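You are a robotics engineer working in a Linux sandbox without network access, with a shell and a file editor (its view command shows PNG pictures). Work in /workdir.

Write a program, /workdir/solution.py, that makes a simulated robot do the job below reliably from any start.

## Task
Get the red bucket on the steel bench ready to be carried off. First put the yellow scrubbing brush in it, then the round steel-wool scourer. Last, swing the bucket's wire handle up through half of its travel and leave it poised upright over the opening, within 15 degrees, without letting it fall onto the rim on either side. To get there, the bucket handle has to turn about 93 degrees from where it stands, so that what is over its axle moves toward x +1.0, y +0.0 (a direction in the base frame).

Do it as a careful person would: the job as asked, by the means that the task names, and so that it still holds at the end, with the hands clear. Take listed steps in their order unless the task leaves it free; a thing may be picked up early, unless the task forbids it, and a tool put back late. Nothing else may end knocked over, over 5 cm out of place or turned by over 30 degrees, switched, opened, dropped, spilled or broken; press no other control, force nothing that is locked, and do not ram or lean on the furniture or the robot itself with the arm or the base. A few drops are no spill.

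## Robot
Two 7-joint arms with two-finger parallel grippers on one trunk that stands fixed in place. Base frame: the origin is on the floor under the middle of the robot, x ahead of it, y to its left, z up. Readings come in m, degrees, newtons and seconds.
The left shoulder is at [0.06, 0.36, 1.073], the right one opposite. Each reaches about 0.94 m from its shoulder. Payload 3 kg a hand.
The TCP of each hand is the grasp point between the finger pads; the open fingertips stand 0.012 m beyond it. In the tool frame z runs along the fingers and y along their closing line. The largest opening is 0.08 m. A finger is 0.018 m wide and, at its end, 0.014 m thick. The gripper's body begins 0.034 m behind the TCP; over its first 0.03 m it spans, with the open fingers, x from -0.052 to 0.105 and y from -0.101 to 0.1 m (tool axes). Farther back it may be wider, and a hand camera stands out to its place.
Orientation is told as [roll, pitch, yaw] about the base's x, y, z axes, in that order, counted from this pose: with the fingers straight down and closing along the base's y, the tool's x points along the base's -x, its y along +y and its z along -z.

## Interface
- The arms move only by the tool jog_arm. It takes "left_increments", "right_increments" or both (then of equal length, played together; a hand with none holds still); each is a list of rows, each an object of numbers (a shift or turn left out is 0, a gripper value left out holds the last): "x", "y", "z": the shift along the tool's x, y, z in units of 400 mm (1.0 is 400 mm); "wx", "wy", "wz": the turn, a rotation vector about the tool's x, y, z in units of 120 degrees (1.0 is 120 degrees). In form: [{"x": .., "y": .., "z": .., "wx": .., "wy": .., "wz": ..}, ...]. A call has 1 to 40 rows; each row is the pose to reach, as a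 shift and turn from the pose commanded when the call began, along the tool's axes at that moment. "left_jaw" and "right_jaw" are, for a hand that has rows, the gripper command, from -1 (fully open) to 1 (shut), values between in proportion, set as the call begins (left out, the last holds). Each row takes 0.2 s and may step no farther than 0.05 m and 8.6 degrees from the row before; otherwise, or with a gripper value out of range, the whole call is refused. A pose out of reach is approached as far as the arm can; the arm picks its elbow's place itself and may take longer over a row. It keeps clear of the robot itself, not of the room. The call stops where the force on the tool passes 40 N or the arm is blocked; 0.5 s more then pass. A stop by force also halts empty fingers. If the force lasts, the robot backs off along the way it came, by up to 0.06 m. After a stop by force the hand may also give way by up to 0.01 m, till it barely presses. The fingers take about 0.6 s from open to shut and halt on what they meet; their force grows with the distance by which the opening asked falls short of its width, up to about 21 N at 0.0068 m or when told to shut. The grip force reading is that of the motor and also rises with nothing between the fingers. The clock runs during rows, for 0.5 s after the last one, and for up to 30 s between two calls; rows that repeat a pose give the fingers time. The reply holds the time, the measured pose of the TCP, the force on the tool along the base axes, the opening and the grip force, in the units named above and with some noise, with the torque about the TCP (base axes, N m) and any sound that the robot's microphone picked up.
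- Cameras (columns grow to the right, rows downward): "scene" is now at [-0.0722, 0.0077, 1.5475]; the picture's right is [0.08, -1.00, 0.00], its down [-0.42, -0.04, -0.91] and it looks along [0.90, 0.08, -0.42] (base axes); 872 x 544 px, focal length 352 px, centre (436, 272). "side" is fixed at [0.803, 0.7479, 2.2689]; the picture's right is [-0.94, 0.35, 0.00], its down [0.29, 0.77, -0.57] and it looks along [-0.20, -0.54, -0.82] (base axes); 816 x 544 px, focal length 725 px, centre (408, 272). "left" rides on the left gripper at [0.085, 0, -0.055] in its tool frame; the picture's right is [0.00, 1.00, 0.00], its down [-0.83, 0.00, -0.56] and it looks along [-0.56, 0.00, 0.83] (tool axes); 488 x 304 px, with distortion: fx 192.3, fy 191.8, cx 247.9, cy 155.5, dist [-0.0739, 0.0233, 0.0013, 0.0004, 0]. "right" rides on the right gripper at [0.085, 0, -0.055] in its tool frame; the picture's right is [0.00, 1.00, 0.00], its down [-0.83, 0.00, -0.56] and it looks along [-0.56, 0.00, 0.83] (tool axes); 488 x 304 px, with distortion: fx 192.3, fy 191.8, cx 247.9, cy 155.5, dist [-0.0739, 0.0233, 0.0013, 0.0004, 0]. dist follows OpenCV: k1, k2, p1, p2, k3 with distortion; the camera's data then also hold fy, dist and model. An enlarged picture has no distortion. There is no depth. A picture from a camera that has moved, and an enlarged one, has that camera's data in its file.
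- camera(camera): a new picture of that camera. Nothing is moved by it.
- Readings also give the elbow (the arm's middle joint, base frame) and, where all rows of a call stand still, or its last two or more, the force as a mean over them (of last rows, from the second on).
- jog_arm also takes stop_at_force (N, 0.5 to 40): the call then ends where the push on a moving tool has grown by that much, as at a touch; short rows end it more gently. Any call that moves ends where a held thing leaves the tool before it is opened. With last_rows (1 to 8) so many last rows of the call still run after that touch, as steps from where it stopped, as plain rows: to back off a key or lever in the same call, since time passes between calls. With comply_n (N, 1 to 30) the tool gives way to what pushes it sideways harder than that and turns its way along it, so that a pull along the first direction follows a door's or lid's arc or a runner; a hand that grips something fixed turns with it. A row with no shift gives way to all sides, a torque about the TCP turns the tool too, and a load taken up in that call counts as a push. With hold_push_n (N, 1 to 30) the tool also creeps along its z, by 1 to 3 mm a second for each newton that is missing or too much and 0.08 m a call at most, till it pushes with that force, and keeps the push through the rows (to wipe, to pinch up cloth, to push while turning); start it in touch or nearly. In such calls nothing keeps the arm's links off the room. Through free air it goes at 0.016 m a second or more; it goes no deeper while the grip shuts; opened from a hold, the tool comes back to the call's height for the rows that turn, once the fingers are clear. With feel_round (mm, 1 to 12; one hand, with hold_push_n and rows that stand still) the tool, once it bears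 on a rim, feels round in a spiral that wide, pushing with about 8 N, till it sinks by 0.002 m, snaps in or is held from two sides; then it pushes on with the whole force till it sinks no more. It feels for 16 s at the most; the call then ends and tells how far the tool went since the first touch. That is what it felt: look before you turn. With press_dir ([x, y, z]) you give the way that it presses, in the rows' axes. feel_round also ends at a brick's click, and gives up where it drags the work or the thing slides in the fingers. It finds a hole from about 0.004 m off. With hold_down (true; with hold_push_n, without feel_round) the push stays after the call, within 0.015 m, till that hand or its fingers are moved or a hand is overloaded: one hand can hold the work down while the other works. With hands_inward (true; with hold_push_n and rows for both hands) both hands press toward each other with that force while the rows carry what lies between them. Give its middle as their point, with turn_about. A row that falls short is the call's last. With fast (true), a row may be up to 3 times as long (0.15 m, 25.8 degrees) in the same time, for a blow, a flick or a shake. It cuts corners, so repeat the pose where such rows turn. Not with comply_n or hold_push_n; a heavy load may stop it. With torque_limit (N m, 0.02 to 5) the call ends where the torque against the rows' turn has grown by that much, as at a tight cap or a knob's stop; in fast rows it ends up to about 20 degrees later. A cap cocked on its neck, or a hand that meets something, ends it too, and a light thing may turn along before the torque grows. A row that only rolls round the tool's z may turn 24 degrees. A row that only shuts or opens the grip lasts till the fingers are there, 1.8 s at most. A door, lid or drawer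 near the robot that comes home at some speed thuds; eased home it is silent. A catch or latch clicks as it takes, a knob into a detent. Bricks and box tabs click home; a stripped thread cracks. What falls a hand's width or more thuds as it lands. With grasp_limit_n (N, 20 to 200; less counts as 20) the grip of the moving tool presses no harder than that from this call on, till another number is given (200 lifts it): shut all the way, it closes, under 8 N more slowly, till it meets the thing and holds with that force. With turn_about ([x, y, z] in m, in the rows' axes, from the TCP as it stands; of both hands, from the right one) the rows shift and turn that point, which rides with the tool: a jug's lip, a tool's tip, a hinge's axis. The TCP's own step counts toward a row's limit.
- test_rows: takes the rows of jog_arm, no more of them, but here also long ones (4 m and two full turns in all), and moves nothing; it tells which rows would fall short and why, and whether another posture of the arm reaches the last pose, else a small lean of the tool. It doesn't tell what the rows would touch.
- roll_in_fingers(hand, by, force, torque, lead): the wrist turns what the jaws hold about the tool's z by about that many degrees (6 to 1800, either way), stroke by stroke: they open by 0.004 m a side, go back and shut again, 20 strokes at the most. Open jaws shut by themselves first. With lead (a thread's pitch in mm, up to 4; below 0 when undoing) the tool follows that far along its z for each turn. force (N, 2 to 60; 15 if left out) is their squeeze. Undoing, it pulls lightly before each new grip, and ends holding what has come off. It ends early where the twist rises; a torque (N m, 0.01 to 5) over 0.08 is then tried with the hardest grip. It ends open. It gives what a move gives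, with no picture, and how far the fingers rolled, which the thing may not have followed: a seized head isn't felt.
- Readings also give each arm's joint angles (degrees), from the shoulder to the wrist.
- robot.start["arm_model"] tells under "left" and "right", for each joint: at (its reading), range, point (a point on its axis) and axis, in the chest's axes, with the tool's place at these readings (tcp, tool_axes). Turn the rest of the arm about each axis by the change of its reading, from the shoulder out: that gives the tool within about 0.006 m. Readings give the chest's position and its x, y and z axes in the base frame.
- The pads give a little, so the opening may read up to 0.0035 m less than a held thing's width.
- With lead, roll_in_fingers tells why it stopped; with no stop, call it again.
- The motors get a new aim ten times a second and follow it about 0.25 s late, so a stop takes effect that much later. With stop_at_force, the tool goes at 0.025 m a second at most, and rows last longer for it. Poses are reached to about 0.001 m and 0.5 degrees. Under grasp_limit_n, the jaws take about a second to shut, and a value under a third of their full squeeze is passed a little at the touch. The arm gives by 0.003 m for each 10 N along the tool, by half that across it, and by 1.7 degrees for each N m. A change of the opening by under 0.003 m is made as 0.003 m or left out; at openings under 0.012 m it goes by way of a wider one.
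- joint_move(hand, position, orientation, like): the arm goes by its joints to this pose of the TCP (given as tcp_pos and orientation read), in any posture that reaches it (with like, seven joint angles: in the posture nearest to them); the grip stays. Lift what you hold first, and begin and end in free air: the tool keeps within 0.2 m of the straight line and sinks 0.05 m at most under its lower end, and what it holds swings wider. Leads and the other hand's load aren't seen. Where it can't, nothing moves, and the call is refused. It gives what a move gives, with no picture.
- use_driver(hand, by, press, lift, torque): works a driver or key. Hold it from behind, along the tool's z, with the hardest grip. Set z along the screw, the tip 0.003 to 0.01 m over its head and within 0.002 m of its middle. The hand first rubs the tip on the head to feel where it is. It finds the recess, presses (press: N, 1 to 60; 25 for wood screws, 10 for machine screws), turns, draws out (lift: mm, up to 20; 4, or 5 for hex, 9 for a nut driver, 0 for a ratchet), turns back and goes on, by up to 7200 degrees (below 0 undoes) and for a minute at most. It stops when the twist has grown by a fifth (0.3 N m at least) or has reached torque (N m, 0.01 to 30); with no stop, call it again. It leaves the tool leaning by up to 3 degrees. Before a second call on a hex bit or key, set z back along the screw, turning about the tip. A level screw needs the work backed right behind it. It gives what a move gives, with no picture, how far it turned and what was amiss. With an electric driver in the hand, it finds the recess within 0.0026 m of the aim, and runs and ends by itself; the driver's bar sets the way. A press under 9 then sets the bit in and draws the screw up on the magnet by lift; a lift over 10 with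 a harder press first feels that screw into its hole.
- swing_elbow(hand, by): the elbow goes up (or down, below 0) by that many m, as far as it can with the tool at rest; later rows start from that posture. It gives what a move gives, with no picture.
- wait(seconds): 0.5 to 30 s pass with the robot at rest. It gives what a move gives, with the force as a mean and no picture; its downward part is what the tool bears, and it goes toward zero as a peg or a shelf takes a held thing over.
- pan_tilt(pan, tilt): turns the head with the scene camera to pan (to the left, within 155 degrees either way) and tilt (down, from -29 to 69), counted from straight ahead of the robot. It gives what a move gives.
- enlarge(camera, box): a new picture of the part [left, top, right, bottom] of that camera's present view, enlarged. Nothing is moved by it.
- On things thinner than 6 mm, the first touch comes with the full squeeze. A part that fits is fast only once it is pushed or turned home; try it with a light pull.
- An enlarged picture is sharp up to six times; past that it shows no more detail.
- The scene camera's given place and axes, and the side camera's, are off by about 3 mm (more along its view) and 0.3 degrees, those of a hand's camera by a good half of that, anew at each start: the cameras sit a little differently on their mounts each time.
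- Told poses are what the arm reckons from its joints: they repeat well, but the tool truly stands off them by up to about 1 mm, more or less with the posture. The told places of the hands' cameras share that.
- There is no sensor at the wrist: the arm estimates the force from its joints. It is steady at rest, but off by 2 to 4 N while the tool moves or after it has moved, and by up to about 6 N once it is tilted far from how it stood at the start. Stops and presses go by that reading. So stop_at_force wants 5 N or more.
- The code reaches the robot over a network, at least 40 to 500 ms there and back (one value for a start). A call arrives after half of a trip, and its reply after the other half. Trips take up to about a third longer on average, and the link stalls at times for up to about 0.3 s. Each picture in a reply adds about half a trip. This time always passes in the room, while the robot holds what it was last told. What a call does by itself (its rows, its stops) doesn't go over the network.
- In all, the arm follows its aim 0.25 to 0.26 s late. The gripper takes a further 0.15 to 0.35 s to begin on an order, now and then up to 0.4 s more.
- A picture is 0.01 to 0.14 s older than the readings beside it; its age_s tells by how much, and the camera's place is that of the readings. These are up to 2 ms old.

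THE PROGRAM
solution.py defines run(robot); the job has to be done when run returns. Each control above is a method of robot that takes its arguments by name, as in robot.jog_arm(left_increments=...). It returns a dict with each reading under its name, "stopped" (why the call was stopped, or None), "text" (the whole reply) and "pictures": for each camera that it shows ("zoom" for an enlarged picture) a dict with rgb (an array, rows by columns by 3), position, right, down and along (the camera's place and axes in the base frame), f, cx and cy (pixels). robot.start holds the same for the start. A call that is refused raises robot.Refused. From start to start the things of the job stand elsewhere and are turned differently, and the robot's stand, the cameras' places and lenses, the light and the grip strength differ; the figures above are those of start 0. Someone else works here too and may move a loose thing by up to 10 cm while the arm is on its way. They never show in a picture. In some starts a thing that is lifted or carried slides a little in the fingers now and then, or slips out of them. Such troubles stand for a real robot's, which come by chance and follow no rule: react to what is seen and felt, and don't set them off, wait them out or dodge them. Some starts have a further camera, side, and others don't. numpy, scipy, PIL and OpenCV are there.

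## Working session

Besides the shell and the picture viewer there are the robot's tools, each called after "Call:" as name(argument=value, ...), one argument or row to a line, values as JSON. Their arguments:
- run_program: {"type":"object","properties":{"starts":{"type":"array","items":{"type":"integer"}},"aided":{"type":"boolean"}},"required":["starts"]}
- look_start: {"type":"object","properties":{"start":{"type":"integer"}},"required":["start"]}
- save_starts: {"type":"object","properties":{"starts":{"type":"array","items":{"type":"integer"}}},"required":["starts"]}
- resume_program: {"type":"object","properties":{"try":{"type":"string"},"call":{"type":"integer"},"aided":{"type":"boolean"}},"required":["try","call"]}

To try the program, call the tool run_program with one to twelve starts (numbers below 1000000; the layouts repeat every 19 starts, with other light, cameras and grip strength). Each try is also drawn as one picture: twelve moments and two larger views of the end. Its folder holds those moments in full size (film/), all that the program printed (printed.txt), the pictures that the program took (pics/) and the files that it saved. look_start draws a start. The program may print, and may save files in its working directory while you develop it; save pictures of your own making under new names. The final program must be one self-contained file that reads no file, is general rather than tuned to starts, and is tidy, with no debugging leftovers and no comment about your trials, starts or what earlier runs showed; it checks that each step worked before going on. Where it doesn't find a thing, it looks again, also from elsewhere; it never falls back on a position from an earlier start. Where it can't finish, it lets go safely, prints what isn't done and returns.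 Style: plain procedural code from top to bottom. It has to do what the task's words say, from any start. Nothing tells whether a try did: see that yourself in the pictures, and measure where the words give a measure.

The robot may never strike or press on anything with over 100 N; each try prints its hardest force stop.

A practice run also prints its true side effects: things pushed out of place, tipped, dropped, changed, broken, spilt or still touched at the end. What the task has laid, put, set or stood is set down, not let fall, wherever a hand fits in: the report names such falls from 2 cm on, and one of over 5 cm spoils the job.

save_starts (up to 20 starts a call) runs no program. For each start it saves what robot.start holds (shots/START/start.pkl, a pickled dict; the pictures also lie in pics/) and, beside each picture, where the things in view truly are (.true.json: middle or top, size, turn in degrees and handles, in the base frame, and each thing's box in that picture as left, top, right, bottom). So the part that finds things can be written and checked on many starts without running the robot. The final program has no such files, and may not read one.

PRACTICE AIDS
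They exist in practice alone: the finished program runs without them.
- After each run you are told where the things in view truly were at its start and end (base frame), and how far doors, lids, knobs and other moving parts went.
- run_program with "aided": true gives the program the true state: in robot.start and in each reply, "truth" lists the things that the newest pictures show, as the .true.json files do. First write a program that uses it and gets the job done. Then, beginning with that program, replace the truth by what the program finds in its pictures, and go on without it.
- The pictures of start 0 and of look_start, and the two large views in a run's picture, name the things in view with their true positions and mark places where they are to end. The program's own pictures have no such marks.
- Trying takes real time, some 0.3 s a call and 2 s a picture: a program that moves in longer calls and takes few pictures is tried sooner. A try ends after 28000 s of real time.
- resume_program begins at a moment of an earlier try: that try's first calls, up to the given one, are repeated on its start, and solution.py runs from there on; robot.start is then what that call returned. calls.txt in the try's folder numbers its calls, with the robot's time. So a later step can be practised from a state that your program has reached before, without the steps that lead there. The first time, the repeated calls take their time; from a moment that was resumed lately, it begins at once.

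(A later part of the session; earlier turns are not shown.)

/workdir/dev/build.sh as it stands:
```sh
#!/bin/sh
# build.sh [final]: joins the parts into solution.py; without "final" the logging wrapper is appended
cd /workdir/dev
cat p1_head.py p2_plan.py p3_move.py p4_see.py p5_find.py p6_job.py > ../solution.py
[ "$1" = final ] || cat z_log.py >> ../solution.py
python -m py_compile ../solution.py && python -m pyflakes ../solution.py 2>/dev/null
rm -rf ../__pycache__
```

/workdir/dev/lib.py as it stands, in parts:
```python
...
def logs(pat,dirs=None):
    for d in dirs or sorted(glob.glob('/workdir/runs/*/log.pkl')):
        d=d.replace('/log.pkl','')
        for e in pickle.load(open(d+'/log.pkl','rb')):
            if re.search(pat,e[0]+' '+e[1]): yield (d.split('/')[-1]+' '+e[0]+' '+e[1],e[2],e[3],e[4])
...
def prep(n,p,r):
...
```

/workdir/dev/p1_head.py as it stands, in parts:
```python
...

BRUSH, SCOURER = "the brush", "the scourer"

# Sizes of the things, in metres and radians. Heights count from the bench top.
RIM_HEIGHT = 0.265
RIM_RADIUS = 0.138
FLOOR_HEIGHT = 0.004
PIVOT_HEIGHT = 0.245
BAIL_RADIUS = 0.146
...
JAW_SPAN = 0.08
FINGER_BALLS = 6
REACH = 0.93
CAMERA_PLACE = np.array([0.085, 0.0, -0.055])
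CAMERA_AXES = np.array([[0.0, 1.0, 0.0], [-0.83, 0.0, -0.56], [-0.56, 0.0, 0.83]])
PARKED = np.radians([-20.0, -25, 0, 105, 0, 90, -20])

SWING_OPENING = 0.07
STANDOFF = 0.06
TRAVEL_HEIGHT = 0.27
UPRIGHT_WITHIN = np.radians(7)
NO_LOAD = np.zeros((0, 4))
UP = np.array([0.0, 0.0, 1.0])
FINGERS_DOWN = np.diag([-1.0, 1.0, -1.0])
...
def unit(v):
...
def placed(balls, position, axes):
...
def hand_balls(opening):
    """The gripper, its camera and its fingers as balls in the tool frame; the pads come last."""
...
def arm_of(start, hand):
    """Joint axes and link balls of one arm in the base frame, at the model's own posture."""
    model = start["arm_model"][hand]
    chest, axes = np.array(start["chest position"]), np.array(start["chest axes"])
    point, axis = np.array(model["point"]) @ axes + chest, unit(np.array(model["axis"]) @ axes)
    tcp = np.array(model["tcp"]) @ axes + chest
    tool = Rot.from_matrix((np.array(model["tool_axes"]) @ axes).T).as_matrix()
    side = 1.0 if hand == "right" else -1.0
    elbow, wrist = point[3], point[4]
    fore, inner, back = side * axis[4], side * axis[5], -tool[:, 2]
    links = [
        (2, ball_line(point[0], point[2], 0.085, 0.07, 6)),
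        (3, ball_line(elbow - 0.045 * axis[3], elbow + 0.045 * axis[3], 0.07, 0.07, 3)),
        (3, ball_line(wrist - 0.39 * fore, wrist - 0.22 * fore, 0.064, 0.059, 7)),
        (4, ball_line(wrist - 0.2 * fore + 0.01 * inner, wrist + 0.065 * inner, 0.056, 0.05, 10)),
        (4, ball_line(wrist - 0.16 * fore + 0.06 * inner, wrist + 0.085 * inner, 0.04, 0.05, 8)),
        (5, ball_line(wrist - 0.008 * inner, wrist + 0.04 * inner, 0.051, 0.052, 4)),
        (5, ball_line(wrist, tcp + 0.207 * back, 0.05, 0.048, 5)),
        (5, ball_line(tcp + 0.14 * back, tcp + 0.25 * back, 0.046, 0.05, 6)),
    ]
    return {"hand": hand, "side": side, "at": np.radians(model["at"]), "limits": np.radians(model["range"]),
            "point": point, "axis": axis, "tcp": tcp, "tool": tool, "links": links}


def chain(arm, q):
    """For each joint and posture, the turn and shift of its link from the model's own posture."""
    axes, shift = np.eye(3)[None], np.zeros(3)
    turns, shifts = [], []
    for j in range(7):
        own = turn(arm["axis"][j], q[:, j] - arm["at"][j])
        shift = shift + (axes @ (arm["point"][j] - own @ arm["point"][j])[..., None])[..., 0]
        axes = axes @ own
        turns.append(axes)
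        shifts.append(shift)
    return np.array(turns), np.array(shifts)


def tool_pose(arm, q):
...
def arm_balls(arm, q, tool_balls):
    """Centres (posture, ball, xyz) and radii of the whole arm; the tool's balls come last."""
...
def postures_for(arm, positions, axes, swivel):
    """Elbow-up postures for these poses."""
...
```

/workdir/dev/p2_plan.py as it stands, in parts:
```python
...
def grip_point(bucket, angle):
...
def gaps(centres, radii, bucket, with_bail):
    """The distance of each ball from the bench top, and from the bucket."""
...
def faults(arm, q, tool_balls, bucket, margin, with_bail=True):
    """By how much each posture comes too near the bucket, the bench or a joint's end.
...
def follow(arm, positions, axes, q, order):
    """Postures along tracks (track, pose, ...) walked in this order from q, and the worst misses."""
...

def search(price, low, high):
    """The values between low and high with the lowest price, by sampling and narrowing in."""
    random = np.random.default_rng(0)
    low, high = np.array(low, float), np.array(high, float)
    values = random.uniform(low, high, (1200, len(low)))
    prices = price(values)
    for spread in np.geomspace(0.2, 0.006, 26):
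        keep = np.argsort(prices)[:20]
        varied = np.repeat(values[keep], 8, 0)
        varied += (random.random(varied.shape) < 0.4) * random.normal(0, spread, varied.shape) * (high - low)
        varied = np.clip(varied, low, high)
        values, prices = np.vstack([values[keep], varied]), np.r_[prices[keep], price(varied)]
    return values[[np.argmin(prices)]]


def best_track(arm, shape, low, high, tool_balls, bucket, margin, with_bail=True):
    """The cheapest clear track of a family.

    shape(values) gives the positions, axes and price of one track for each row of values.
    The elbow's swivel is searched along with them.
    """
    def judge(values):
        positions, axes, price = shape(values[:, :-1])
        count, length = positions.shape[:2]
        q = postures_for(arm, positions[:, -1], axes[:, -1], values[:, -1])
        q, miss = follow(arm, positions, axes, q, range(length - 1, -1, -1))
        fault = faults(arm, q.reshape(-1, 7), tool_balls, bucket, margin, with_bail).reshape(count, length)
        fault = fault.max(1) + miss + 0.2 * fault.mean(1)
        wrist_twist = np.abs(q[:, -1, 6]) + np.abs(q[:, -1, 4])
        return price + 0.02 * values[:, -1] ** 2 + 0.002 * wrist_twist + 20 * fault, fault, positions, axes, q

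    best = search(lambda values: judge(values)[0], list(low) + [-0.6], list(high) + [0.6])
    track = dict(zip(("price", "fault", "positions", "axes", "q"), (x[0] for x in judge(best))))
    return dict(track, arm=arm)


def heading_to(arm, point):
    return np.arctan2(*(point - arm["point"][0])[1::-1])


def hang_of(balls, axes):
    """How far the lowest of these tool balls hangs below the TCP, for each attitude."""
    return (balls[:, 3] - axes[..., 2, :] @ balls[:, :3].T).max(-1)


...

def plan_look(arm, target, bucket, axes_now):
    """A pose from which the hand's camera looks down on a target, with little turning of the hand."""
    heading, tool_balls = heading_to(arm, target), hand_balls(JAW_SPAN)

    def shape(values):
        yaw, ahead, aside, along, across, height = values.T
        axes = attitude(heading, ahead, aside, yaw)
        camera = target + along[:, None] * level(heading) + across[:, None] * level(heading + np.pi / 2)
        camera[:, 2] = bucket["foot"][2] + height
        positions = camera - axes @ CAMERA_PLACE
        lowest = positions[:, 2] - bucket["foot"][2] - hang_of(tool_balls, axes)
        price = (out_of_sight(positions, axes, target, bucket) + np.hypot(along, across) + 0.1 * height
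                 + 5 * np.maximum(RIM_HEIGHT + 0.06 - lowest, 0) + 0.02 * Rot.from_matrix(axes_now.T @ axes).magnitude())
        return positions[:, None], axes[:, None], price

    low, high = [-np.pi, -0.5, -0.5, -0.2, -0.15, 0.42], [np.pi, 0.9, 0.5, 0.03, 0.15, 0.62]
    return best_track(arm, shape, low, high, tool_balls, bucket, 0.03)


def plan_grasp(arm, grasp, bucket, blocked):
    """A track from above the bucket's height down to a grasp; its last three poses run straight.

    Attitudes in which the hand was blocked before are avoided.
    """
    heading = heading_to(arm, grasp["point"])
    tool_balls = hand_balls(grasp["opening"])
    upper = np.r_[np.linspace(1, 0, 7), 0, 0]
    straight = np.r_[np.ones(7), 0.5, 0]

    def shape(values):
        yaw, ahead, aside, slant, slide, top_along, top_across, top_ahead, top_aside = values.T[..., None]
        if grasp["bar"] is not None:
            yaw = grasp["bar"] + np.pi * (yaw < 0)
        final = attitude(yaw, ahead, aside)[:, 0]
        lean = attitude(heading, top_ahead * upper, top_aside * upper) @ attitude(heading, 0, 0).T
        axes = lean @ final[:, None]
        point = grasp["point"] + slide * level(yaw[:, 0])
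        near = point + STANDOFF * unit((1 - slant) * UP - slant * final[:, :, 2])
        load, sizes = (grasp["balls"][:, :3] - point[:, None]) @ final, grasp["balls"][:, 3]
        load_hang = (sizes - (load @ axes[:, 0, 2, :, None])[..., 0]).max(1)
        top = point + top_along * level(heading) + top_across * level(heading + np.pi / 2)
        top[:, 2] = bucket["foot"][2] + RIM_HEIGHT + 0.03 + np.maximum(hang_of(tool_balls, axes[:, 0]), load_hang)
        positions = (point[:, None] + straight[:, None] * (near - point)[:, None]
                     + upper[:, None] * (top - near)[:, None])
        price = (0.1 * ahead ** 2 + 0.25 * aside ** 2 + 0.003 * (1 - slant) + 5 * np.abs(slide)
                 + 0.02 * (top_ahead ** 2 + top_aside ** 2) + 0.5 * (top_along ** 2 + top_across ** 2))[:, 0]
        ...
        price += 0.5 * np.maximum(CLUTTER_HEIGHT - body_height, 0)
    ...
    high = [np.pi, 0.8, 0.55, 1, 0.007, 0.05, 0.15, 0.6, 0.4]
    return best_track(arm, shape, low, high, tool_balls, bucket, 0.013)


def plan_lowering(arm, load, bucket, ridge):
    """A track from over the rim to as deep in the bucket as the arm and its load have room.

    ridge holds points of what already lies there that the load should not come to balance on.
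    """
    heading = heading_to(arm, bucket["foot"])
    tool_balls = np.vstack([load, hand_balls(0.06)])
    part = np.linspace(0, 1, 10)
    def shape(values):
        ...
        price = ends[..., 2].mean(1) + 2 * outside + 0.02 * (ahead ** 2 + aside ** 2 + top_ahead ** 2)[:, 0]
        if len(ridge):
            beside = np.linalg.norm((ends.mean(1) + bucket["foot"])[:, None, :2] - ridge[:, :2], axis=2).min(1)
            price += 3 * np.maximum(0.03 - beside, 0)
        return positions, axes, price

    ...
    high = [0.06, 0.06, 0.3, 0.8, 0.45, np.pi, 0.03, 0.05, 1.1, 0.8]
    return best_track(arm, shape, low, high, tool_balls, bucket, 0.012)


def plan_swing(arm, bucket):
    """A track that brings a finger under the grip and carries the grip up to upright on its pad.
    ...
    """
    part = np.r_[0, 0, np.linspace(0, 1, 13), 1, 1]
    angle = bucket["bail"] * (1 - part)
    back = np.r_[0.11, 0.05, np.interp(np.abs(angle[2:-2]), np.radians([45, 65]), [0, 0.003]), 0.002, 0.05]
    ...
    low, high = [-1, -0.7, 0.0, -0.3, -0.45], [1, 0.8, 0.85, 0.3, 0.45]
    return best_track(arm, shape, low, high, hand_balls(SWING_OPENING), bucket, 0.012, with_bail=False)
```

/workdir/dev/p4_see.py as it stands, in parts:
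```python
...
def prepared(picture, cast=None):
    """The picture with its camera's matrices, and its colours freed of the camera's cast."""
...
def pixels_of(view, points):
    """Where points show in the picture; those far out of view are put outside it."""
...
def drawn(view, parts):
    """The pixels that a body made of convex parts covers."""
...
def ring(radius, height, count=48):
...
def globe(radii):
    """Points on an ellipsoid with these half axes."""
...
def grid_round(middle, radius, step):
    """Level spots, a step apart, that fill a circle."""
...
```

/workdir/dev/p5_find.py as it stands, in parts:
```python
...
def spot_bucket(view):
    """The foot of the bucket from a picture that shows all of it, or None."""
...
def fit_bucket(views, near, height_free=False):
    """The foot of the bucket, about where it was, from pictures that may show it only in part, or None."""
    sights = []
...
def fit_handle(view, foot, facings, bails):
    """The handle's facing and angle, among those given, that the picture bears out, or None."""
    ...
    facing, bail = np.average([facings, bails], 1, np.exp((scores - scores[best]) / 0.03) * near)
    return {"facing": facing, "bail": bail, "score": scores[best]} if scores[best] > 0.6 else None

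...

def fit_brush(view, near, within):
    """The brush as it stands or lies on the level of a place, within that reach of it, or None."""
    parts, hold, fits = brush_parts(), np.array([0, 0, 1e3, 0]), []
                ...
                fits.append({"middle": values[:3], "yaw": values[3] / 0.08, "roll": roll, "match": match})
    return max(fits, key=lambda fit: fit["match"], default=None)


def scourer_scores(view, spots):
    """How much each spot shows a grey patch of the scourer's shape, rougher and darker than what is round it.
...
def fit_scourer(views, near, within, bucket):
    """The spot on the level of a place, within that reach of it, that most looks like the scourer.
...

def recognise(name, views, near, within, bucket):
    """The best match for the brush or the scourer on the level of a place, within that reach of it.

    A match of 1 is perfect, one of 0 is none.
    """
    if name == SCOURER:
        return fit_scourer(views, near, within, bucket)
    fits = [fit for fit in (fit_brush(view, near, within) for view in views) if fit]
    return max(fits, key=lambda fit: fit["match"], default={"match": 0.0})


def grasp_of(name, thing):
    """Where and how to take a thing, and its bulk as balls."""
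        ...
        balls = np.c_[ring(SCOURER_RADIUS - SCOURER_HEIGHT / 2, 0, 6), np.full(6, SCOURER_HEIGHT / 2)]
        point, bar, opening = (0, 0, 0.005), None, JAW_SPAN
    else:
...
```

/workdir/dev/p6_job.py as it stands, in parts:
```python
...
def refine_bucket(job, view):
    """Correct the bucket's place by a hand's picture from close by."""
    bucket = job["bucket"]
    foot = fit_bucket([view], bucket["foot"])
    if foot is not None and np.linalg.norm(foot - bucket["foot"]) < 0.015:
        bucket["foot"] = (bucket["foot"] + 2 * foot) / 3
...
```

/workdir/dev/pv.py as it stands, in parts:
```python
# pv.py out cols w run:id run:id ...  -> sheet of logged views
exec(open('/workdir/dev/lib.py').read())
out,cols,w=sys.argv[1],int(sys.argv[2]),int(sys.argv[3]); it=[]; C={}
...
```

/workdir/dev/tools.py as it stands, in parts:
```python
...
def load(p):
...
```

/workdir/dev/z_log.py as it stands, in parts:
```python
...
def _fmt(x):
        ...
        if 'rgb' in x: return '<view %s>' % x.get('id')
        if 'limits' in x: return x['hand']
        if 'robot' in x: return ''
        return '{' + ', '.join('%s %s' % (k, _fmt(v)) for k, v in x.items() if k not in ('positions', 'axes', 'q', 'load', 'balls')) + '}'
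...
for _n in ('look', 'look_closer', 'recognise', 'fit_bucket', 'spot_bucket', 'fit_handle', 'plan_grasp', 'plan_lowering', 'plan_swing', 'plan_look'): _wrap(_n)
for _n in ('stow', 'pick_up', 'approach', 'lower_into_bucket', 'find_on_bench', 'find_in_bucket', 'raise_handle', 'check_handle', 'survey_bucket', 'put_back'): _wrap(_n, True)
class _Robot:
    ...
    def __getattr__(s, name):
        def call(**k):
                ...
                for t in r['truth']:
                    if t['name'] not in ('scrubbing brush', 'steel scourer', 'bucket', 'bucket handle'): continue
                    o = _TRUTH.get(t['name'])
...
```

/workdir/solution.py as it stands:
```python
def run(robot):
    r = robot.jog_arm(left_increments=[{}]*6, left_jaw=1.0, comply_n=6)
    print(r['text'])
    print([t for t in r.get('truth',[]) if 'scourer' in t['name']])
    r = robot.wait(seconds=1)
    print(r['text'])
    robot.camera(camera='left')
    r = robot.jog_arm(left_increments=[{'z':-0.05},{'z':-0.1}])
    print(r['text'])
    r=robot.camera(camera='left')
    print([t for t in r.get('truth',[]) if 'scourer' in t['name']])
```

```bash
cd /workdir/dev; mkdir -p bak1; cp p?_*.py z_log.py bak1/; python - <<'E'
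import re
def sub(f,a,b,n=1):
    s=open(f).read(); assert s.count(a)>=1,(f,a); assert n!=1 or s.count(a)==1,(f,a,s.count(a)); open(f,'w').write(s.replace(a,b))
f='p1_head.py'
sub(f,'REACH = 0.93\n','')
sub(f,'''def chain(arm, q):''','''def pose_of(job, hand):
    reading = job["reading"]
    turned = Rot.from_euler("xyz", reading[hand + "_orientation"], degrees=True).as_matrix()
    return np.array(reading[hand + "_tcp_pos"]), turned @ FINGERS_DOWN


def posture_of(job, hand):
    return np.radians(job["reading"][hand + "_joint angles"])


def opening_of(job, hand):
    return job["reading"][hand + "_width"]


def chain(arm, q):''')
sub(f,'return {"hand": hand, "side": side, "at"','return {"side": side, "at"')
sub(f,'BRUSH, SCOURER = "the brush", "the scourer"\n','BRUSH, SCOURER = "the brush", "the scourer"\nHANDS = ("left", "right")\n')

f='p2_plan.py'
s=open(f).read()
a=s.index('def search('); b=s.index('def hang_of(')
s=s[:a]+'''def search(price, low, high):
    """The values between low and high with the lowest price, found by differential evolution."""
    random = np.random.default_rng(0)
    values = random.uniform(low, high, (1200, len(low)))
    values = values[np.argsort(price(values))[:60]]
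    prices = price(values)
    for _ in range(120):
        leaders = values[random.choice(np.argsort(prices)[:12], len(values))]
        step = leaders - values + random.permutation(values) - random.permutation(values)
        step *= random.uniform(0.3, 0.9, (len(values), 1)) * (random.random(values.shape) < 0.9)
        varied = np.clip(values + step, low, high)
        new_prices = price(varied)
        better = new_prices < prices
        values[better], prices[better] = varied[better], new_prices[better]
    return values[[np.argmin(prices)]]


def best_track(job, hand, shape, low, high, tool_balls, margin, with_bail=True):
    """The cheapest clear track of a family.

    shape(values) gives the positions, axes and price of one track for each row of values.
    The elbow's swivel is searched along with them.
    """
    arm, now = job["arms"][hand], posture_of(job, hand)

    def judge(values):
        positions, axes, price = shape(values[:, :-1])
        count, length = positions.shape[:2]
        q = postures_for(arm, positions[:, -1], axes[:, -1], values[:, -1])
        q, miss = follow(arm, positions, axes, q, range(length - 1, -1, -1))
        fault = faults(arm, q.reshape(-1, 7), tool_balls, job["bucket"], margin, with_bail).reshape(count, length)
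        fault = fault.max(1) + miss + 0.2 * fault.mean(1)
        wrist_turn = np.abs(q[:, 0] - now)[:, [4, 6]].sum(1)
        return price + 0.02 * values[:, -1] ** 2 + 0.003 * wrist_turn + 20 * fault, fault, positions, axes, q

    best = search(lambda values: judge(values)[0], low + [-0.6], high + [0.6])
    track = dict(zip(("price", "fault", "positions", "axes", "q"), (x[0] for x in judge(best))))
    return dict(track, hand=hand)


def from_shoulder(job, hand, point):
    return point - job["arms"][hand]["point"][0]


def heading_to(job, hand, point):
    x, y, _ = from_shoulder(job, hand, point)
    return np.arctan2(y, x)


'''+s[b:]
open(f,'w').write(s)
sub(f,'''def plan_look(arm, target, bucket, axes_now):
    """A pose from which the hand's camera looks down on a target, with little turning of the hand."""
    heading, tool_balls = heading_to(arm, target), hand_balls(JAW_SPAN)
''','''def plan_look(job, hand, target):
    """A pose from which the hand's camera looks down on a target."""
    bucket, heading, tool_balls = job["bucket"], heading_to(job, hand, target), hand_balls(JAW_SPAN)
''')
sub(f,''' + 0.02 * Rot.from_matrix(axes_now.T @ axes).magnitude())''',''')''')
sub(f,'return best_track(arm, shape, low, high, tool_balls, bucket, 0.03)','return best_track(job, hand, shape, low, high, tool_balls, 0.03)')
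sub(f,'def plan_grasp(arm, grasp, bucket, blocked):','def plan_grasp(job, hand, grasp, blocked):')
sub(f,'''    heading = heading_to(arm, grasp["point"])
''','''    bucket, heading = job["bucket"], heading_to(job, hand, grasp["point"])
''')
sub(f,'''    straight = np.r_[np.ones(7), 0.5, 0]
''','''    straight = np.r_[np.ones(7), 0.5, 0]
    aside_price = 2.0 if grasp["bar"] is None else 0.25
''')
sub(f,'0.1 * ahead ** 2 + 0.25 * aside ** 2','0.1 * ahead ** 2 + aside_price * aside ** 2')
sub(f,'return best_track(arm, shape, low, high, tool_balls, bucket, 0.013)','return best_track(job, hand, shape, low, high, tool_balls, 0.013)')
sub(f,'''def plan_lowering(arm, load, bucket, ridge):
    """A track from over the rim to as deep in the bucket as the arm and its load have room.

    ridge holds points of what already lies there that the load should not come to balance on.
    """
    heading = heading_to(arm, bucket["foot"])
''','''def plan_lowering(job, hand, load):
    """A track from over the rim to as deep in the bucket as the arm and its load have room."""
    bucket = job["bucket"]
    heading = heading_to(job, hand, bucket["foot"])
''')
sub(f,'''        if len(ridge):
            beside = np.linalg.norm((ends.mean(1) + bucket["foot"])[:, None, :2] - ridge[:, :2], axis=2).min(1)
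            price += 3 * np.maximum(0.03 - beside, 0)
''','')
sub(f,'return best_track(arm, shape, low, high, tool_balls, bucket, 0.012)','return best_track(job, hand, shape, low, high, tool_balls, 0.012)')
sub(f,'def plan_swing(arm, bucket):','def plan_swing(job, hand):')
sub(f,'''    part = np.r_[0, 0, np.linspace(0, 1, 13), 1, 1]
''','''    bucket = job["bucket"]
    part = np.r_[0, 0, np.linspace(0, 1, 13), 1, 1]
''')
sub(f,'return best_track(arm, shape, low, high, hand_balls(SWING_OPENING), bucket, 0.012, with_bail=False)','return best_track(job, hand, shape, low, high, hand_balls(SWING_OPENING), 0.012, with_bail=False)')
E
cat > p3_move.py <<'E'
# ---------------------------------------------------------------- moving

def open_jaws(job, hand, opening):
    jaw = 1 - 2 * opening / JAW_SPAN
    job["reading"] = job["robot"].jog_arm(**{hand + "_increments": [{}] * 5, hand + "_jaw": jaw})


def shut_jaws(job, hand):
    """Shut the jaws, with the arm giving way where that would press a thing onto the bench."""
    job["reading"] = job["robot"].jog_arm(**{hand + "_increments": [{}] * 6, hand + "_jaw": 1.0}, comply_n=15)


def glide(job, hand, positions, axes, step=0.025, guard=None):
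    """Move the tool through these poses, stopping at a push of guard newtons. Tells whether it got to the last."""
    poses = []
    here, facing = pose_of(job, hand)
    for position, attitude_there in zip(positions, axes):
        spin = Rot.from_matrix(facing.T @ attitude_there).as_rotvec()
        count = int(max(np.linalg.norm(position - here), 0.2 * np.linalg.norm(spin)) / step) + 1
        for part in np.arange(1, count + 1) / count:
            poses.append((here + part * (position - here), facing @ Rot.from_rotvec(part * spin).as_matrix()))
        here, facing = position, attitude_there
    options = {"stop_at_force": guard} if guard else {}
    for first in range(0, len(poses), 40):
        here, facing = pose_of(job, hand)
        rows = []
        for position, attitude_there in poses[first:first + 40]:
            shift = (position - here) @ facing / 0.4
            spin = Rot.from_matrix(facing.T @ attitude_there).as_rotvec(degrees=True) / 120
            rows.append(dict(zip(("x", "y", "z", "wx", "wy", "wz"), np.r_[shift, spin].tolist())))
        job["reading"] = job["robot"].jog_arm(**{hand + "_increments": rows}, **options)
        if job["reading"]["stopped"]:
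            break
    return np.linalg.norm(pose_of(job, hand)[0] - positions[-1]) < 0.007


def hop(job, hand, q, splits=3):
    """Move by the joints, in shorter moves where a long one is refused. Tells whether the arm got there."""
    position, axes = (x[0] for x in tool_pose(job["arms"][hand], q[None]))
    with warnings.catch_warnings():
        warnings.simplefilter("ignore")
        angles = Rot.from_matrix(axes @ FINGERS_DOWN).as_euler("xyz", degrees=True)
    try:
        job["reading"] = job["robot"].joint_move(hand=hand, position=position.tolist(),
                                                 orientation=angles.tolist(), like=np.degrees(q).tolist())
    except job["robot"].Refused:
        half_way = (posture_of(job, hand) + q) / 2
        return splits > 0 and hop(job, hand, half_way, splits - 1) and hop(job, hand, q, splits - 1)
    return not job["reading"]["stopped"] and np.linalg.norm(pose_of(job, hand)[0] - position) < 0.015


def travel(job, hand, goal, load=NO_LOAD):
    """Go to a posture through free air, by way of a higher one where the direct way is too low."""
    arm, start, bucket = job["arms"][hand], posture_of(job, hand), job["bucket"]
    tool_balls = np.vstack([load, hand_balls(JAW_SPAN)])
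    part = np.linspace(0, 1, 12)[:, None]

    def price(bends):
        via = ((start + goal) / 2 + bends)[:, None]
        q = np.concatenate([start + part * (via - start), via + part * (goal - via)], 1)
        centres, radii = arm_balls(arm, q.reshape(-1, 7), tool_balls)
        bench, pail = (gap.reshape(q.shape[:2] + (-1,)) for gap in gaps(centres, radii, bucket, True))
        lowest, nearest = bench[..., -len(tool_balls):].min(2), pail.min(2)
        too_low = np.minimum(lowest[:, [0, -1]].min(1) - 0.01, TRAVEL_HEIGHT) - lowest.min(1)
        too_near = np.minimum(nearest[:, [0, -1]].min(1) - 0.002, 0.03) - nearest.min(1)
        beyond = np.maximum(arm["limits"][:, 0] + 0.05 - via, via - arm["limits"][:, 1] + 0.05).max((1, 2))
        return np.linalg.norm(bends, axis=1) + 100 * np.maximum([too_low, too_near, beyond], 0).sum(0)

    if np.abs(goal - start).max() < 0.05:
        return True
    bend = np.zeros((1, 7))
    if bucket is not None and price(bend)[0] > 0:
        bend = search(price, [-0.5] * 7, [0.5] * 7)
    via = (start + goal) / 2 + bend[0]
    if bend.any() or np.abs(goal - start).max() > 1.5:
        return hop(job, hand, via) and hop(job, hand, goal)
    return hop(job, hand, goal)


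def retreat(job, track):
    """Go back along a track to its first pose, from wherever on it the hand is."""
    nearest = np.argmin(np.linalg.norm(track["positions"] - pose_of(job, track["hand"])[0], axis=1))
    back = np.arange(max(nearest - 1, 0), -1, -1)
    return glide(job, track["hand"], track["positions"][back], track["axes"][back])


def park(job, hands=HANDS):
    for hand in hands:
        travel(job, hand, PARKED)


def other_than(hand):
    return "right" if hand == "left" else "left"


E
sed -i 's/point, bar, opening = (0, 0, 0.005), None, JAW_SPAN/point, bar, opening = (0, 0, 0.003), None, JAW_SPAN/' p5_find.py; tail -c 200 p2_plan.py | cat -A | tail -4
```

```text
    low, high = [-1, -0.7, 0.0, -0.3, -0.45], [1, 0.8, 0.85, 0.3, 0.45]$
    return best_track(job, hand, shape, low, high, hand_balls(SWING_OPENING), 0.012, with_bail=False)$
$
$
```

```bash
cd /workdir; cat > /tmp/t5.py <<'E'
exec(open('/workdir/dev/lib.py').read())
def scores_of(views,spots,bucket):
    scores = np.array([scourer_scores(view, spots) for view in views])
    for view, row in zip(views, scores):
        sight_lines = np.linspace(spots, view["position"], 60)
        row[gaps(sight_lines, 0.008, bucket, False)[1].min(0) < 0] = np.nan
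    return np.nansum(scores, 0) / np.maximum(np.isfinite(scores).sum(0), 1.2 if len(views) > 1 else 1)/1.8, scores/1.8
items=[]
for d in sorted(glob.glob('/workdir/runs/00[89]*')):
    txt=open(d+'/out.txt').read(); L=pickle.load(open(d+'/log.pkl','rb'))
    seg=txt[txt.index('stow... the scourer'):]
    ids=[int(x) for x in re.search(r'recognise the scourer \(<view (\d+)>, <view (\d+)>, <view (\d+)>\)',seg).groups()]
    one=int(re.search(r'recognise the scourer \(<view (\d+)>\)',seg).group(1))
    out=[d[-10:]]
    for I,rad in ((ids,0.75),([one],0.35)):
        V=[prep(L[i][0]+' '+L[i][1],L[i][2],L[i][4]) for i in I]; T=L[I[0]][3]
        foot=np.r_[T['bucket']['centre'][:2],0.855]; c=np.array(T['steel scourer']['centre'])
        spots=grid_round((foot if rad>0.5 else foot+(0,0.3,0))+0.0175*UP,rad,0.008)
        s,each=scores_of(V,spots,{'foot':foot}); far=np.linalg.norm(spots-c,axis=1)>0.07
        k=np.argmax(s*far); j=np.argmax(s*~far)
        out.append('true %.2f %s false %.2f %s at %s'%(s[j],np.round(each[:,j],2),s[k],np.round(each[:,k],2),np.round(spots[k,:2]-foot[:2],2)))
    print(*out,sep=' | ')
E
OMP_NUM_THREADS=1 python /tmp/t5.py
```

```text
08_start11 | true 0.97 [0.97 0.97  nan] false 0.46 [ nan 0.55  nan] at [0.34 0.18] | true 0.89 [0.89] false 0.34 [0.34] at [0.28 0.15]
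08_start12 | true 0.84 [0.83 0.85  nan] false 0.52 [0.61 0.44  nan] at [0.32 0.19] | true 0.80 [0.8] false 0.40 [0.4] at [0.32 0.18]
08_start13 | true 0.95 [0.95 0.96  nan] false 0.46 [ nan 0.55  nan] at [0.32 0.19] | true 0.89 [0.89] false 0.43 [0.43] at [0.32 0.18]
008_start4 | true 0.97 [0.97 0.97  nan] false 0.45 [ nan 0.54  nan] at [ 0.44 -0.13] | true 0.90 [0.9] false 0.37 [0.37] at [0.32 0.18]
008_start5 | true 0.84 [0.76 0.92  nan] false 0.43 [0.48 0.37  nan] at [0.38 0.5 ] | true 0.92 [0.92] false 0.55 [0.55] at [0.19 0.52]
008_start9 | true 0.94 [0.97 0.9   nan] false 0.39 [ nan 0.47  nan] at [0.32 0.19] | true 0.82 [0.82] false 0.28 [0.28] at [-0.04  0.34]
09_start14 | true 0.92 [0.97 0.86  nan] false 0.49 [0.58  nan  nan] at [-0.28  0.09] | true 0.79 [0.79] false 0.42 [0.42] at [-0.22  0.17]
09_start15 | true 0.86 [0.96 0.76  nan] false 0.42 [ nan 0.59 0.26] at [ 0.45 -0.13] | true 0.80 [0.8] false 0.32 [0.32] at [0.25 0.06]
09_start16 | true 0.95 [0.97 0.92  nan] false 0.48 [ nan 0.57  nan] at [0.32 0.19] | true 0.91 [0.91] false 0.49 [0.49] at [0.27 0.15]
09_start17 | true 0.93 [0.98 0.88  nan] false 0.46 [0.56  nan  nan] at [-0.28  0.11] | true 0.79 [0.79] false 0.32 [0.32] at [0.31 0.18]
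09_start18 | true 0.80 [0.7  0.91  nan] false 0.43 [0.53 0.32  nan] at [0.39 0.5 ] | true 0.88 [0.88] false 0.45 [0.45] at [0.2  0.51]
09_start19 | true 0.87 [0.97 0.77  nan] false 0.47 [0.41 0.52  nan] at [0.02 0.75] | true 0.91 [0.91] false 0.38 [0.38] at [0.27 0.16]
09_start20 | true 0.88 [0.95 0.94 0.76] false 0.42 [0.36  nan 0.47] at [ 0.48 -0.41] | true 0.92 [0.92] false 0.42 [0.42] at [0.32 0.18]
09_start22 | true 0.95 [0.96 0.94  nan] false 0.45 [0.54  nan  nan] at [-0.27  0.3 ] | true 0.89 [0.89] false 0.62 [0.62] at [-0.1   0.38]
09_start25 | true 0.91 [0.94 0.87  nan] false 0.44 [0.32 0.56  nan] at [-0.1   0.43] | true 0.84 [0.84] false 0.57 [0.57] at [-0.11  0.44]
09_start26 | true 0.96 [0.95 0.97  nan] false 0.43 [0.52  nan  nan] at [-0.28  0.07] | true 0.88 [0.88] false 0.36 [0.36] at [0.25 0.06]
09_start27 | true 0.87 [0.84 0.9   nan] false 0.48 [ nan 0.58  nan] at [0.33 0.19] | true 0.89 [0.89] false 0.70 [0.7] at [0.27 0.16]
09_start29 | true 0.87 [0.91 0.83  nan] false 0.44 [0.51 0.38  nan] at [0.39 0.5 ] | true 0.67 [0.67] false 0.43 [0.43] at [-0.04  0.35]
```

```bash
cd /workdir; cat > /tmp/t6.py <<'E'
exec(open('/workdir/dev/lib.py').read())
from multiprocessing import Pool
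def one(d):
    txt=open(d+'/out.txt').read(); L=pickle.load(open(d+'/log.pkl','rb'))
    seg=txt[txt.index('stow... the scourer'):]
    ids=[int(x) for x in re.search(r'recognise the scourer \(<view (\d+)>, <view (\d+)>, <view (\d+)>\)',seg).groups()]
    one=int(re.search(r'recognise the scourer \(<view (\d+)>\)',seg).group(1))
    out=[d[-10:]]
    for i in ids+[one]:
        v=prep(L[i][0]+' '+L[i][1],L[i][2],L[i][4]); T=L[i][3]
        foot=np.r_[T['bucket']['centre'][:2],0.855]
        f=fit_brush(v,foot,0.75)
        out.append('-' if f is None else '%.2f r%.1f at %s'%(f['match'],f['roll'],np.round(f['middle'][:2]-foot[:2],2)))
    return out
with Pool(2) as P:
    for o in P.map(one,sorted(glob.glob('/workdir/runs/00[89]*'))): print(*o,sep=' | ')
E
OMP_NUM_THREADS=1 python /tmp/t6.py; grep -h 'recognise the brush' runs/009_start25/out.txt | tail -1
```

```text
08_start11 | 0.01 r0.0 at [0.31 0.52] | -0.09 r0.0 at [0.3  0.55] | - | 0.09 r0.0 at [0.36 0.51]
08_start12 | 0.00 r0.0 at [0.3  0.53] | - | - | -
08_start13 | -0.00 r0.0 at [0.31 0.53] | - | - | -0.09 r0.0 at [0.29 0.5 ]
008_start4 | -0.01 r0.0 at [0.31 0.54] | - | - | -0.13 r0.0 at [0.3 0.5]
008_start5 | 0.00 r0.0 at [0.3  0.52] | - | - | -0.08 r1.9 at [0.3  0.53]
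008_start9 | -0.10 r0.0 at [0.29 0.51] | - | - | -
09_start14 | -0.05 r1.9 at [0.37 0.55] | - | - | -0.14 r0.0 at [0.3  0.52]
09_start15 | -0.03 r1.9 at [0.36 0.54] | - | - | -0.09 r0.0 at [0.3  0.52]
09_start16 | -0.01 r0.0 at [0.31 0.53] | - | - | 0.51 r0.0 at [0.35 0.57]
09_start17 | -0.00 r0.0 at [0.31 0.52] | - | - | -
09_start18 | -0.01 r0.0 at [0.31 0.52] | - | - | -
09_start19 | 0.00 r0.0 at [0.3  0.51] | - | - | -0.13 r-1.9 at [0.33 0.54]
09_start20 | -0.03 r0.0 at [0.31 0.53] | - | - | -0.03 r0.0 at [0.27 0.53]
09_start22 | -0.05 r0.0 at [0.29 0.51] | 0.02 r0.0 at [0.29 0.54] | - | 0.26 r0.0 at [-0.02 -0.01]
09_start25 | 0.03 r0.0 at [0.31 0.52] | - | - | -0.17 r0.0 at [0.38 0.56]
09_start26 | -0.01 r0.0 at [0.32 0.53] | - | - | -
09_start27 | -0.02 r1.9 at [0.37 0.54] | - | - | -0.05 r0.0 at [0.32 0.55]
09_start29 | 0.03 r0.0 at [0.36 0.5 ] | - | - | -0.17 r0.0 at [0.38 0.57]
    recognise the brush (<view 15>) [0.806, 0.098, 0.8591] 0.0900 -> {middle [0.8022, 0.0673, 0.8848], yaw 2.8186, roll -1.8500, match 0.3765}
```

```bash
cd /workdir/dev; cat > p6_job.py <<'E'
# ---------------------------------------------------------------- looking

def with_fingers_marked(job, view, camera):
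    if camera in HANDS:
        fingers = placed(hand_balls(opening_of(job, camera))[-FINGER_BALLS:], *pose_of(job, camera))
        view["own"] = drawn(view, [ball[:3] + globe(ball[3] + 0.003) for ball in fingers])
    return view


def look(job, camera):
    view = prepared(job["robot"].camera(camera=camera)["pictures"][camera])
    return with_fingers_marked(job, view, camera)


def look_closer(job, camera, view, points):
    """An enlarged picture of the part of a camera's present view that shows these points."""
    pixels, size = pixels_of(view, points), np.array(view["rgb"].shape[1::-1])
    half = size * np.clip((np.ptp(pixels, axis=0) / size).max() * 0.55, 0.1, 0.5)
    middle = np.clip((pixels.min(0) + pixels.max(0)) / 2, half, size - half)
    box = np.rint(np.r_[middle - half, middle + half]).astype(int).tolist()
    zoom = prepared(job["robot"].enlarge(camera=camera, box=box)["pictures"]["zoom"], view["cast"])
    return with_fingers_marked(job, zoom, camera)


def look_down(job, hand, target):
    """A picture from a hand that has gone to look down on a place, with the other one parked."""
    park(job, [other_than(hand)])
    travel(job, hand, plan_look(job, hand, target)["q"][0])
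    return look(job, hand)


def round_bucket(foot):
    return foot + np.vstack([ring(0.16, 0), ring(0.16, PIVOT_HEIGHT + BAIL_RADIUS + 0.02)])


def survey_bucket(job):
    """Find the bucket, the bench top under it and its handle, turning the head if need be. Tells whether it did."""
    for pan in (None, 0, 30, -30):
        if pan is not None:
            job["robot"].pan_tilt(pan=pan, tilt=30)
        scene = look(job, "scene")
        rough = spot_bucket(scene)
        if rough is None:
            continue
        zoom = look_closer(job, "scene", scene, round_bucket(rough))
        foot = fit_bucket([zoom, look(job, "left"), look(job, "right")], rough, height_free=True)
        if foot is None:
            continue
        in_scene, in_zoom = fit_bucket([scene], foot), fit_bucket([zoom], foot, height_free=True)
        if in_scene is None or in_zoom is None:
            continue
        handle = fit_handle(zoom, in_zoom, np.radians(np.arange(0, 360, 1.5)), np.radians(np.arange(0, 97)))
        if handle:
            job["bucket"] = dict(handle, foot=foot, in_scene=in_scene)
            return True
    return False


def bucket_has_moved(job):
    """Follow the bucket with the head's camera. Tells whether it has changed its place."""
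    bucket, scene = job["bucket"], look(job, "scene")
    seen = fit_bucket([scene], bucket["in_scene"])
    if seen is None or np.linalg.norm(seen - bucket["in_scene"]) < 0.008:
        return False
    bucket.update(foot=bucket["foot"] + seen - bucket["in_scene"], in_scene=seen)
    bucket.update(fit_handle(scene, seen, bucket["facing"] + np.arange(-0.8, 0.8, 0.02), bucket["bail"]) or {})
    return True


def refine_bucket(job, view):
    """Correct the bucket's place by a hand's picture from close by."""
    bucket = job["bucket"]
    foot = fit_bucket([view], bucket["foot"])
    if foot is not None and np.linalg.norm(foot - bucket["foot"]) < 0.015:
        bucket["foot"] = (bucket["foot"] + 2 * foot) / 3


def find_on_bench(job, name):
    """Look for a thing from the head and the parked hands, then from above on either side of the bucket."""
    park(job)
    bucket_has_moved(job)
    bucket = job["bucket"]

    def best_of(things):
        beside = [thing for thing in things if thing and np.linalg.norm((thing["middle"] - bucket["foot"])[:2]) > 0.11]
        return max(beside, key=lambda thing: thing["match"], default=None)

    views = [look(job, camera) for camera in ("scene",) + HANDS]
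    thing = best_of([recognise(name, views, bucket["foot"], 0.75, bucket, LEAST_MATCH[name])])
    places = {"left": bucket["foot"] + (0, 0.3, 0), "right": bucket["foot"] - (0, 0.3, 0)}
    return thing or best_of([recognise(name, [look_down(job, hand, place)], place, 0.35, bucket, LEAST_MATCH[name])
                             for hand, place in places.items()])


def shows_in_bucket(job, name, hand):
    """Look into the bucket from above. Tells whether the thing lies on its floor or on what is in it."""
    bucket = job["bucket"]
    view = look_down(job, hand, bucket["foot"])
    refine_bucket(job, view)
    zoom = look_closer(job, hand, view, bucket["foot"] + np.vstack([ring(0.11, 0), ring(0.12, 0.1)]))
    return any(recognise(name, [zoom], bucket["foot"] + height * UP, 0.09, bucket, LEAST_MATCH_IN_BUCKET)
               for height in (0.004, 0.04, 0.085))


def measure_handle(job, view, bails):
    """Bring the handle's facing and angle up to date from a hand's picture. Tells whether the grip was seen."""
    bucket = job["bucket"]
    refine_bucket(job, view)
    handle = fit_handle(view, bucket["foot"], bucket["facing"] + np.arange(-0.2, 0.2, 0.01), bails)
    bucket.update(handle or {})
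    return handle is not None


def check_handle(job, hand):
    """Measure the handle's angle, take the hand away and see that it stays. Tells whether the angle is known."""
    bucket, any_angle = job["bucket"], np.radians(np.arange(-96, 97))
    bucket["bail"] = 0.0
    measured = measure_handle(job, look(job, hand), any_angle)
    park(job, [hand])
    if measured:
        zoom = look_closer(job, "scene", look(job, "scene"), round_bucket(bucket["foot"]))
        foot = fit_bucket([zoom], bucket["foot"], height_free=True)
        nearby = np.arange(-0.14, 0.14, 0.01)
        if foot is not None and fit_handle(zoom, foot, bucket["facing"] + nearby, bucket["bail"] + nearby):
            return True
    bucket["bail"] = 0.0
    measured = measure_handle(job, look_down(job, hand, grip_point(bucket, 0) - 0.06 * UP), any_angle)
    park(job, [hand])
    return measured


# ---------------------------------------------------------------- the steps of the job

def holds(job, hand):
    return 0.012 < opening_of(job, hand) < 0.062


def approach(job, name, thing, track, blocked):
    """Go down a grasping track, looking at the thing at each stage and following small errors.

    Gives the thing as last seen, or None, and whether the fingers now stand round it.
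    """
    hand, bucket = track["hand"], job["bucket"]
    for stage, tolerance in ((slice(1, 7), 0.007), (slice(7, 9), 0.01), (None, 0.012)):
        view, place = look(job, hand), np.r_[thing["middle"][:2], bucket["foot"][2]]
        seen = recognise(name, [view], place, 0.16, bucket, LEAST_MATCH[name] * (1 if stage else 0.6))
        if seen is None:
            return None, False
        shift, sight = seen["middle"] - thing["middle"], unit(seen["middle"] - view["position"])
        sure_shift = shift - (shift @ sight) * sight
        turned = abs(np.sin(seen["yaw"] - thing["yaw"])) > 0.15 or seen["roll"] != thing["roll"]
        if turned or np.linalg.norm(sure_shift) > tolerance or np.linalg.norm(shift) > 0.035:
            return seen, False
        if stage is None:
            return thing, True
        sure_shift[2] = 0
        track["positions"] += sure_shift
        thing = dict(seen, middle=thing["middle"] + sure_shift)
        if not glide(job, hand, track["positions"][stage], track["axes"][stage], guard=8):
            blocked.append(track["axes"][-1])
            return thing, False


def pick_up(job, name, thing):
    """Take a thing off the bench and lift it. Gives the track that was used, with the load, or None."""
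    blocked = []
    for _ in range(8):
        grasp = grasp_of(name, thing)
        hand = min(HANDS, key=lambda hand: np.linalg.norm(from_shoulder(job, hand, grasp["point"])))
        track = plan_grasp(job, hand, grasp, blocked)
        if track["fault"] > 0.002:
            track = min(track, plan_grasp(job, other_than(hand), grasp, blocked), key=lambda track: track["price"])
        if track["fault"] > GREATEST_FAULT:
            return None
        hand = track["hand"]
        park(job, [other_than(hand)])
        open_jaws(job, hand, grasp["opening"])
        if not travel(job, hand, track["q"][0]):
            blocked.append(track["axes"][-1])
            continue
        if bucket_has_moved(job):
            continue
        thing, in_place = approach(job, name, thing, track, blocked)
        if in_place:
            shut_jaws(job, hand)
            position, axes = pose_of(job, hand)
            load = placed(grasp_of(name, thing)["balls"], -position @ axes, axes.T)
            if holds(job, hand) and retreat(job, track) and holds(job, hand):
                return dict(track, opening=grasp["opening"], load=load)
            if holds(job, hand):
                glide(job, hand, [position], [axes], guard=8)
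            open_jaws(job, hand, grasp["opening"])
            thing = None
        retreat(job, track)
        if thing is None:
            return None
    return None


def lower_into_bucket(job, held):
    """Carry the held thing as deep into the bucket as the arm can and let go. Tells whether it left the hand there."""
    hand = held["hand"]
    for _ in range(4):
        track = plan_lowering(job, hand, held["load"])
        arrived = travel(job, hand, track["q"][0], held["load"])
        if not holds(job, hand):
            return False
        if bucket_has_moved(job) or not arrived:
            continue
        arrived = glide(job, hand, track["positions"][1:], track["axes"][1:], guard=7)
        moved = bucket_has_moved(job)
        x, y, z = (placed(held["load"], *pose_of(job, hand))[:, :3] - job["bucket"]["foot"]).T
        inside = np.hypot(x, y).max() < RIM_RADIUS - 0.02 and (z.max() < RIM_HEIGHT or arrived and not moved)
        if inside:
            open_jaws(job, hand, held["opening"])
        retreat(job, track)
        if inside or not holds(job, hand):
            return inside
    put_back(job, held)
    return False


def put_back(job, held):
    """Set the held thing down where it was taken from."""
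    hand = held["hand"]
    if travel(job, hand, held["q"][0], held["load"]):
        glide(job, hand, held["positions"][1:], held["axes"][1:], guard=7)
        open_jaws(job, hand, held["opening"])
        retreat(job, held)


def stow(job, name):
    """Put one thing into the bucket, starting afresh whenever it gets away. Tells whether it is in."""
    let_go_inside = False
    for attempt in range(8):
        hand, thing = HANDS[attempt % 2], find_on_bench(job, name)
        if thing:
            held = pick_up(job, name, thing)
            if held is None:
                continue
            hand, let_go_inside = held["hand"], lower_into_bucket(job, held)
            if holds(job, hand) and not let_go_inside and opening_of(job, hand) < held["opening"] - 0.005:
                return False
            open_jaws(job, hand, JAW_SPAN)
        if shows_in_bucket(job, name, hand) or let_go_inside and not thing:
            return True
    return False


def swing(job, track):
    """Run a swinging track from its first pose; if the hand is held up, draw it straight back."""
    hand = track["hand"]
    if glide(job, hand, track["positions"][1:-2], track["axes"][1:-2], 0.01, guard=15):
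        glide(job, hand, track["positions"][-2:], track["axes"][-2:], 0.01)
    else:
        position, axes = pose_of(job, hand)
        glide(job, hand, [position - 0.07 * axes[:, 2]], [axes], 0.01)


def raise_handle(job):
    """Carry the handle up on a finger and leave it upright. Tells whether it stands so with the hands clear."""
    bucket = job["bucket"]
    for _ in range(6):
        bucket_has_moved(job)
        track = min((plan_swing(job, hand) for hand in HANDS), key=lambda track: track["price"])
        if track["fault"] > GREATEST_FAULT:
            return False
        hand, planned = track["hand"], dict(bucket)
        park(job, [other_than(hand)])
        open_jaws(job, hand, SWING_OPENING)
        if not travel(job, hand, track["q"][0]) or bucket_has_moved(job):
            continue
        if measure_handle(job, look(job, hand), bucket["bail"] + np.arange(-0.3, 0.3, 0.01)):
            if np.linalg.norm(grip_point(bucket, bucket["bail"]) - grip_point(planned, planned["bail"])) > 0.012:
                continue
            swing(job, dict(track, positions=track["positions"] + bucket["foot"] - planned["foot"]))
            job["robot"].wait(seconds=2)
        if check_handle(job, hand) and abs(bucket["bail"]) < UPRIGHT_WITHIN:
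            return True
    return False


def run(robot):
    job = {"robot": robot, "reading": robot.start, "bucket": None,
           "arms": {hand: arm_of(robot.start, hand) for hand in HANDS}}
    left_to_do = ["put the brush in the bucket", "put the scourer in the bucket", "stand the handle upright"]
    park(job)
    if survey_bucket(job) and stow(job, BRUSH):
        left_to_do.pop(0)
        if stow(job, SCOURER):
            left_to_do.pop(0)
            if raise_handle(job):
                left_to_do.pop(0)
    park(job)
    if left_to_do:
        print("Not done: " + "; ".join(left_to_do) + ".")
    else:
        print("The brush and the scourer are in the bucket, and its handle stands upright.")
E
python - <<'E'
def sub(f,a,b):
    s=open(f).read(); assert s.count(a)==1,(f,a,s.count(a)); open(f,'w').write(s.replace(a,b))
f='p1_head.py'
sub(f,'FLOOR_HEIGHT = 0.004\n','')
sub(f,'''SWING_OPENING = 0.07
''','''LEAST_MATCH = {BRUSH: 0.3, SCOURER: 0.6}
LEAST_MATCH_IN_BUCKET = 0.25
GREATEST_FAULT = 0.025
SWING_OPENING = 0.07
''')
f='p5_find.py'
sub(f,'''    return {"facing": facing, "bail": bail, "score": scores[best]} if scores[best] > 0.6 else None''','''    return {"facing": facing, "bail": bail} if scores[best] > 0.6 else None''')
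sub(f,'''def recognise(name, views, near, within, bucket):
    """The best match for the brush or the scourer on the level of a place, within that reach of it.

    A match of 1 is perfect, one of 0 is none.
    """
    if name == SCOURER:
        return fit_scourer(views, near, within, bucket)
    fits = [fit for fit in (fit_brush(view, near, within) for view in views) if fit]
    return max(fits, key=lambda fit: fit["match"], default={"match": 0.0})
''','''def recognise(name, views, near, within, bucket, least):
    """The brush or the scourer on the level of a place and within that reach of it, or None.

    It has to match the pictures by more than least; a match of 1 is perfect.
    """
    if name == SCOURER:
        fits = [fit_scourer(views, near, within, bucket)]
    else:
        fits = [fit for view in views for fit in brush_fits(view, near, within)]
    return max((fit for fit in fits if fit["match"] > least), key=lambda fit: fit["match"], default=None)
''')
sub(f,'''def fit_brush(view, near, within):
    """The brush as it stands or lies on the level of a place, within that reach of it, or None."""''','''def brush_fits(view, near, within):
    """The ways in which the brush may stand or lie on the level of a place, within that reach of it."""''')
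sub(f,'''    return max(fits, key=lambda fit: fit["match"], default=None)


def scourer_scores''','''    return fits


def scourer_scores''')
f='z_log.py'
sub(f,"        if 'limits' in x: return x['hand']\n","")
sub(f,"'find_in_bucket'","'shows_in_bucket'")
E
cat >> z_log.py <<'E'

E
./build.sh
```

```text
(no output)
```

```bash
cd /workdir; dev/build.sh; wc -l solution.py dev/p?_*.py; grep -n 'ridge\|set_jaws\|find_in_bucket\|fit_brush\|FLOOR_HEIGHT' solution.py; sed -n '/^def stow/,/^def swing/p' solution.py; python -m pyflakes solution.py
```

```text
  1191 solution.py
   195 dev/p1_head.py
   231 dev/p2_plan.py
    95 dev/p3_move.py
   138 dev/p4_see.py
   171 dev/p5_find.py
   298 dev/p6_job.py
  2319 total
def stow(job, name):
    """Put one thing into the bucket, starting afresh whenever it gets away. Tells whether it is in."""
    let_go_inside = False
    for attempt in range(8):
        hand, thing = HANDS[attempt % 2], find_on_bench(job, name)
        if thing:
            held = pick_up(job, name, thing)
            if held is None:
                continue
            hand, let_go_inside = held["hand"], lower_into_bucket(job, held)
            if holds(job, hand) and not let_go_inside and opening_of(job, hand) < held["opening"] - 0.005:
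                return False
            open_jaws(job, hand, JAW_SPAN)
        if shows_in_bucket(job, name, hand) or let_go_inside and not thing:
            return True
    return False


def swing(job, track):
python3.13: No module named pyflakes
```

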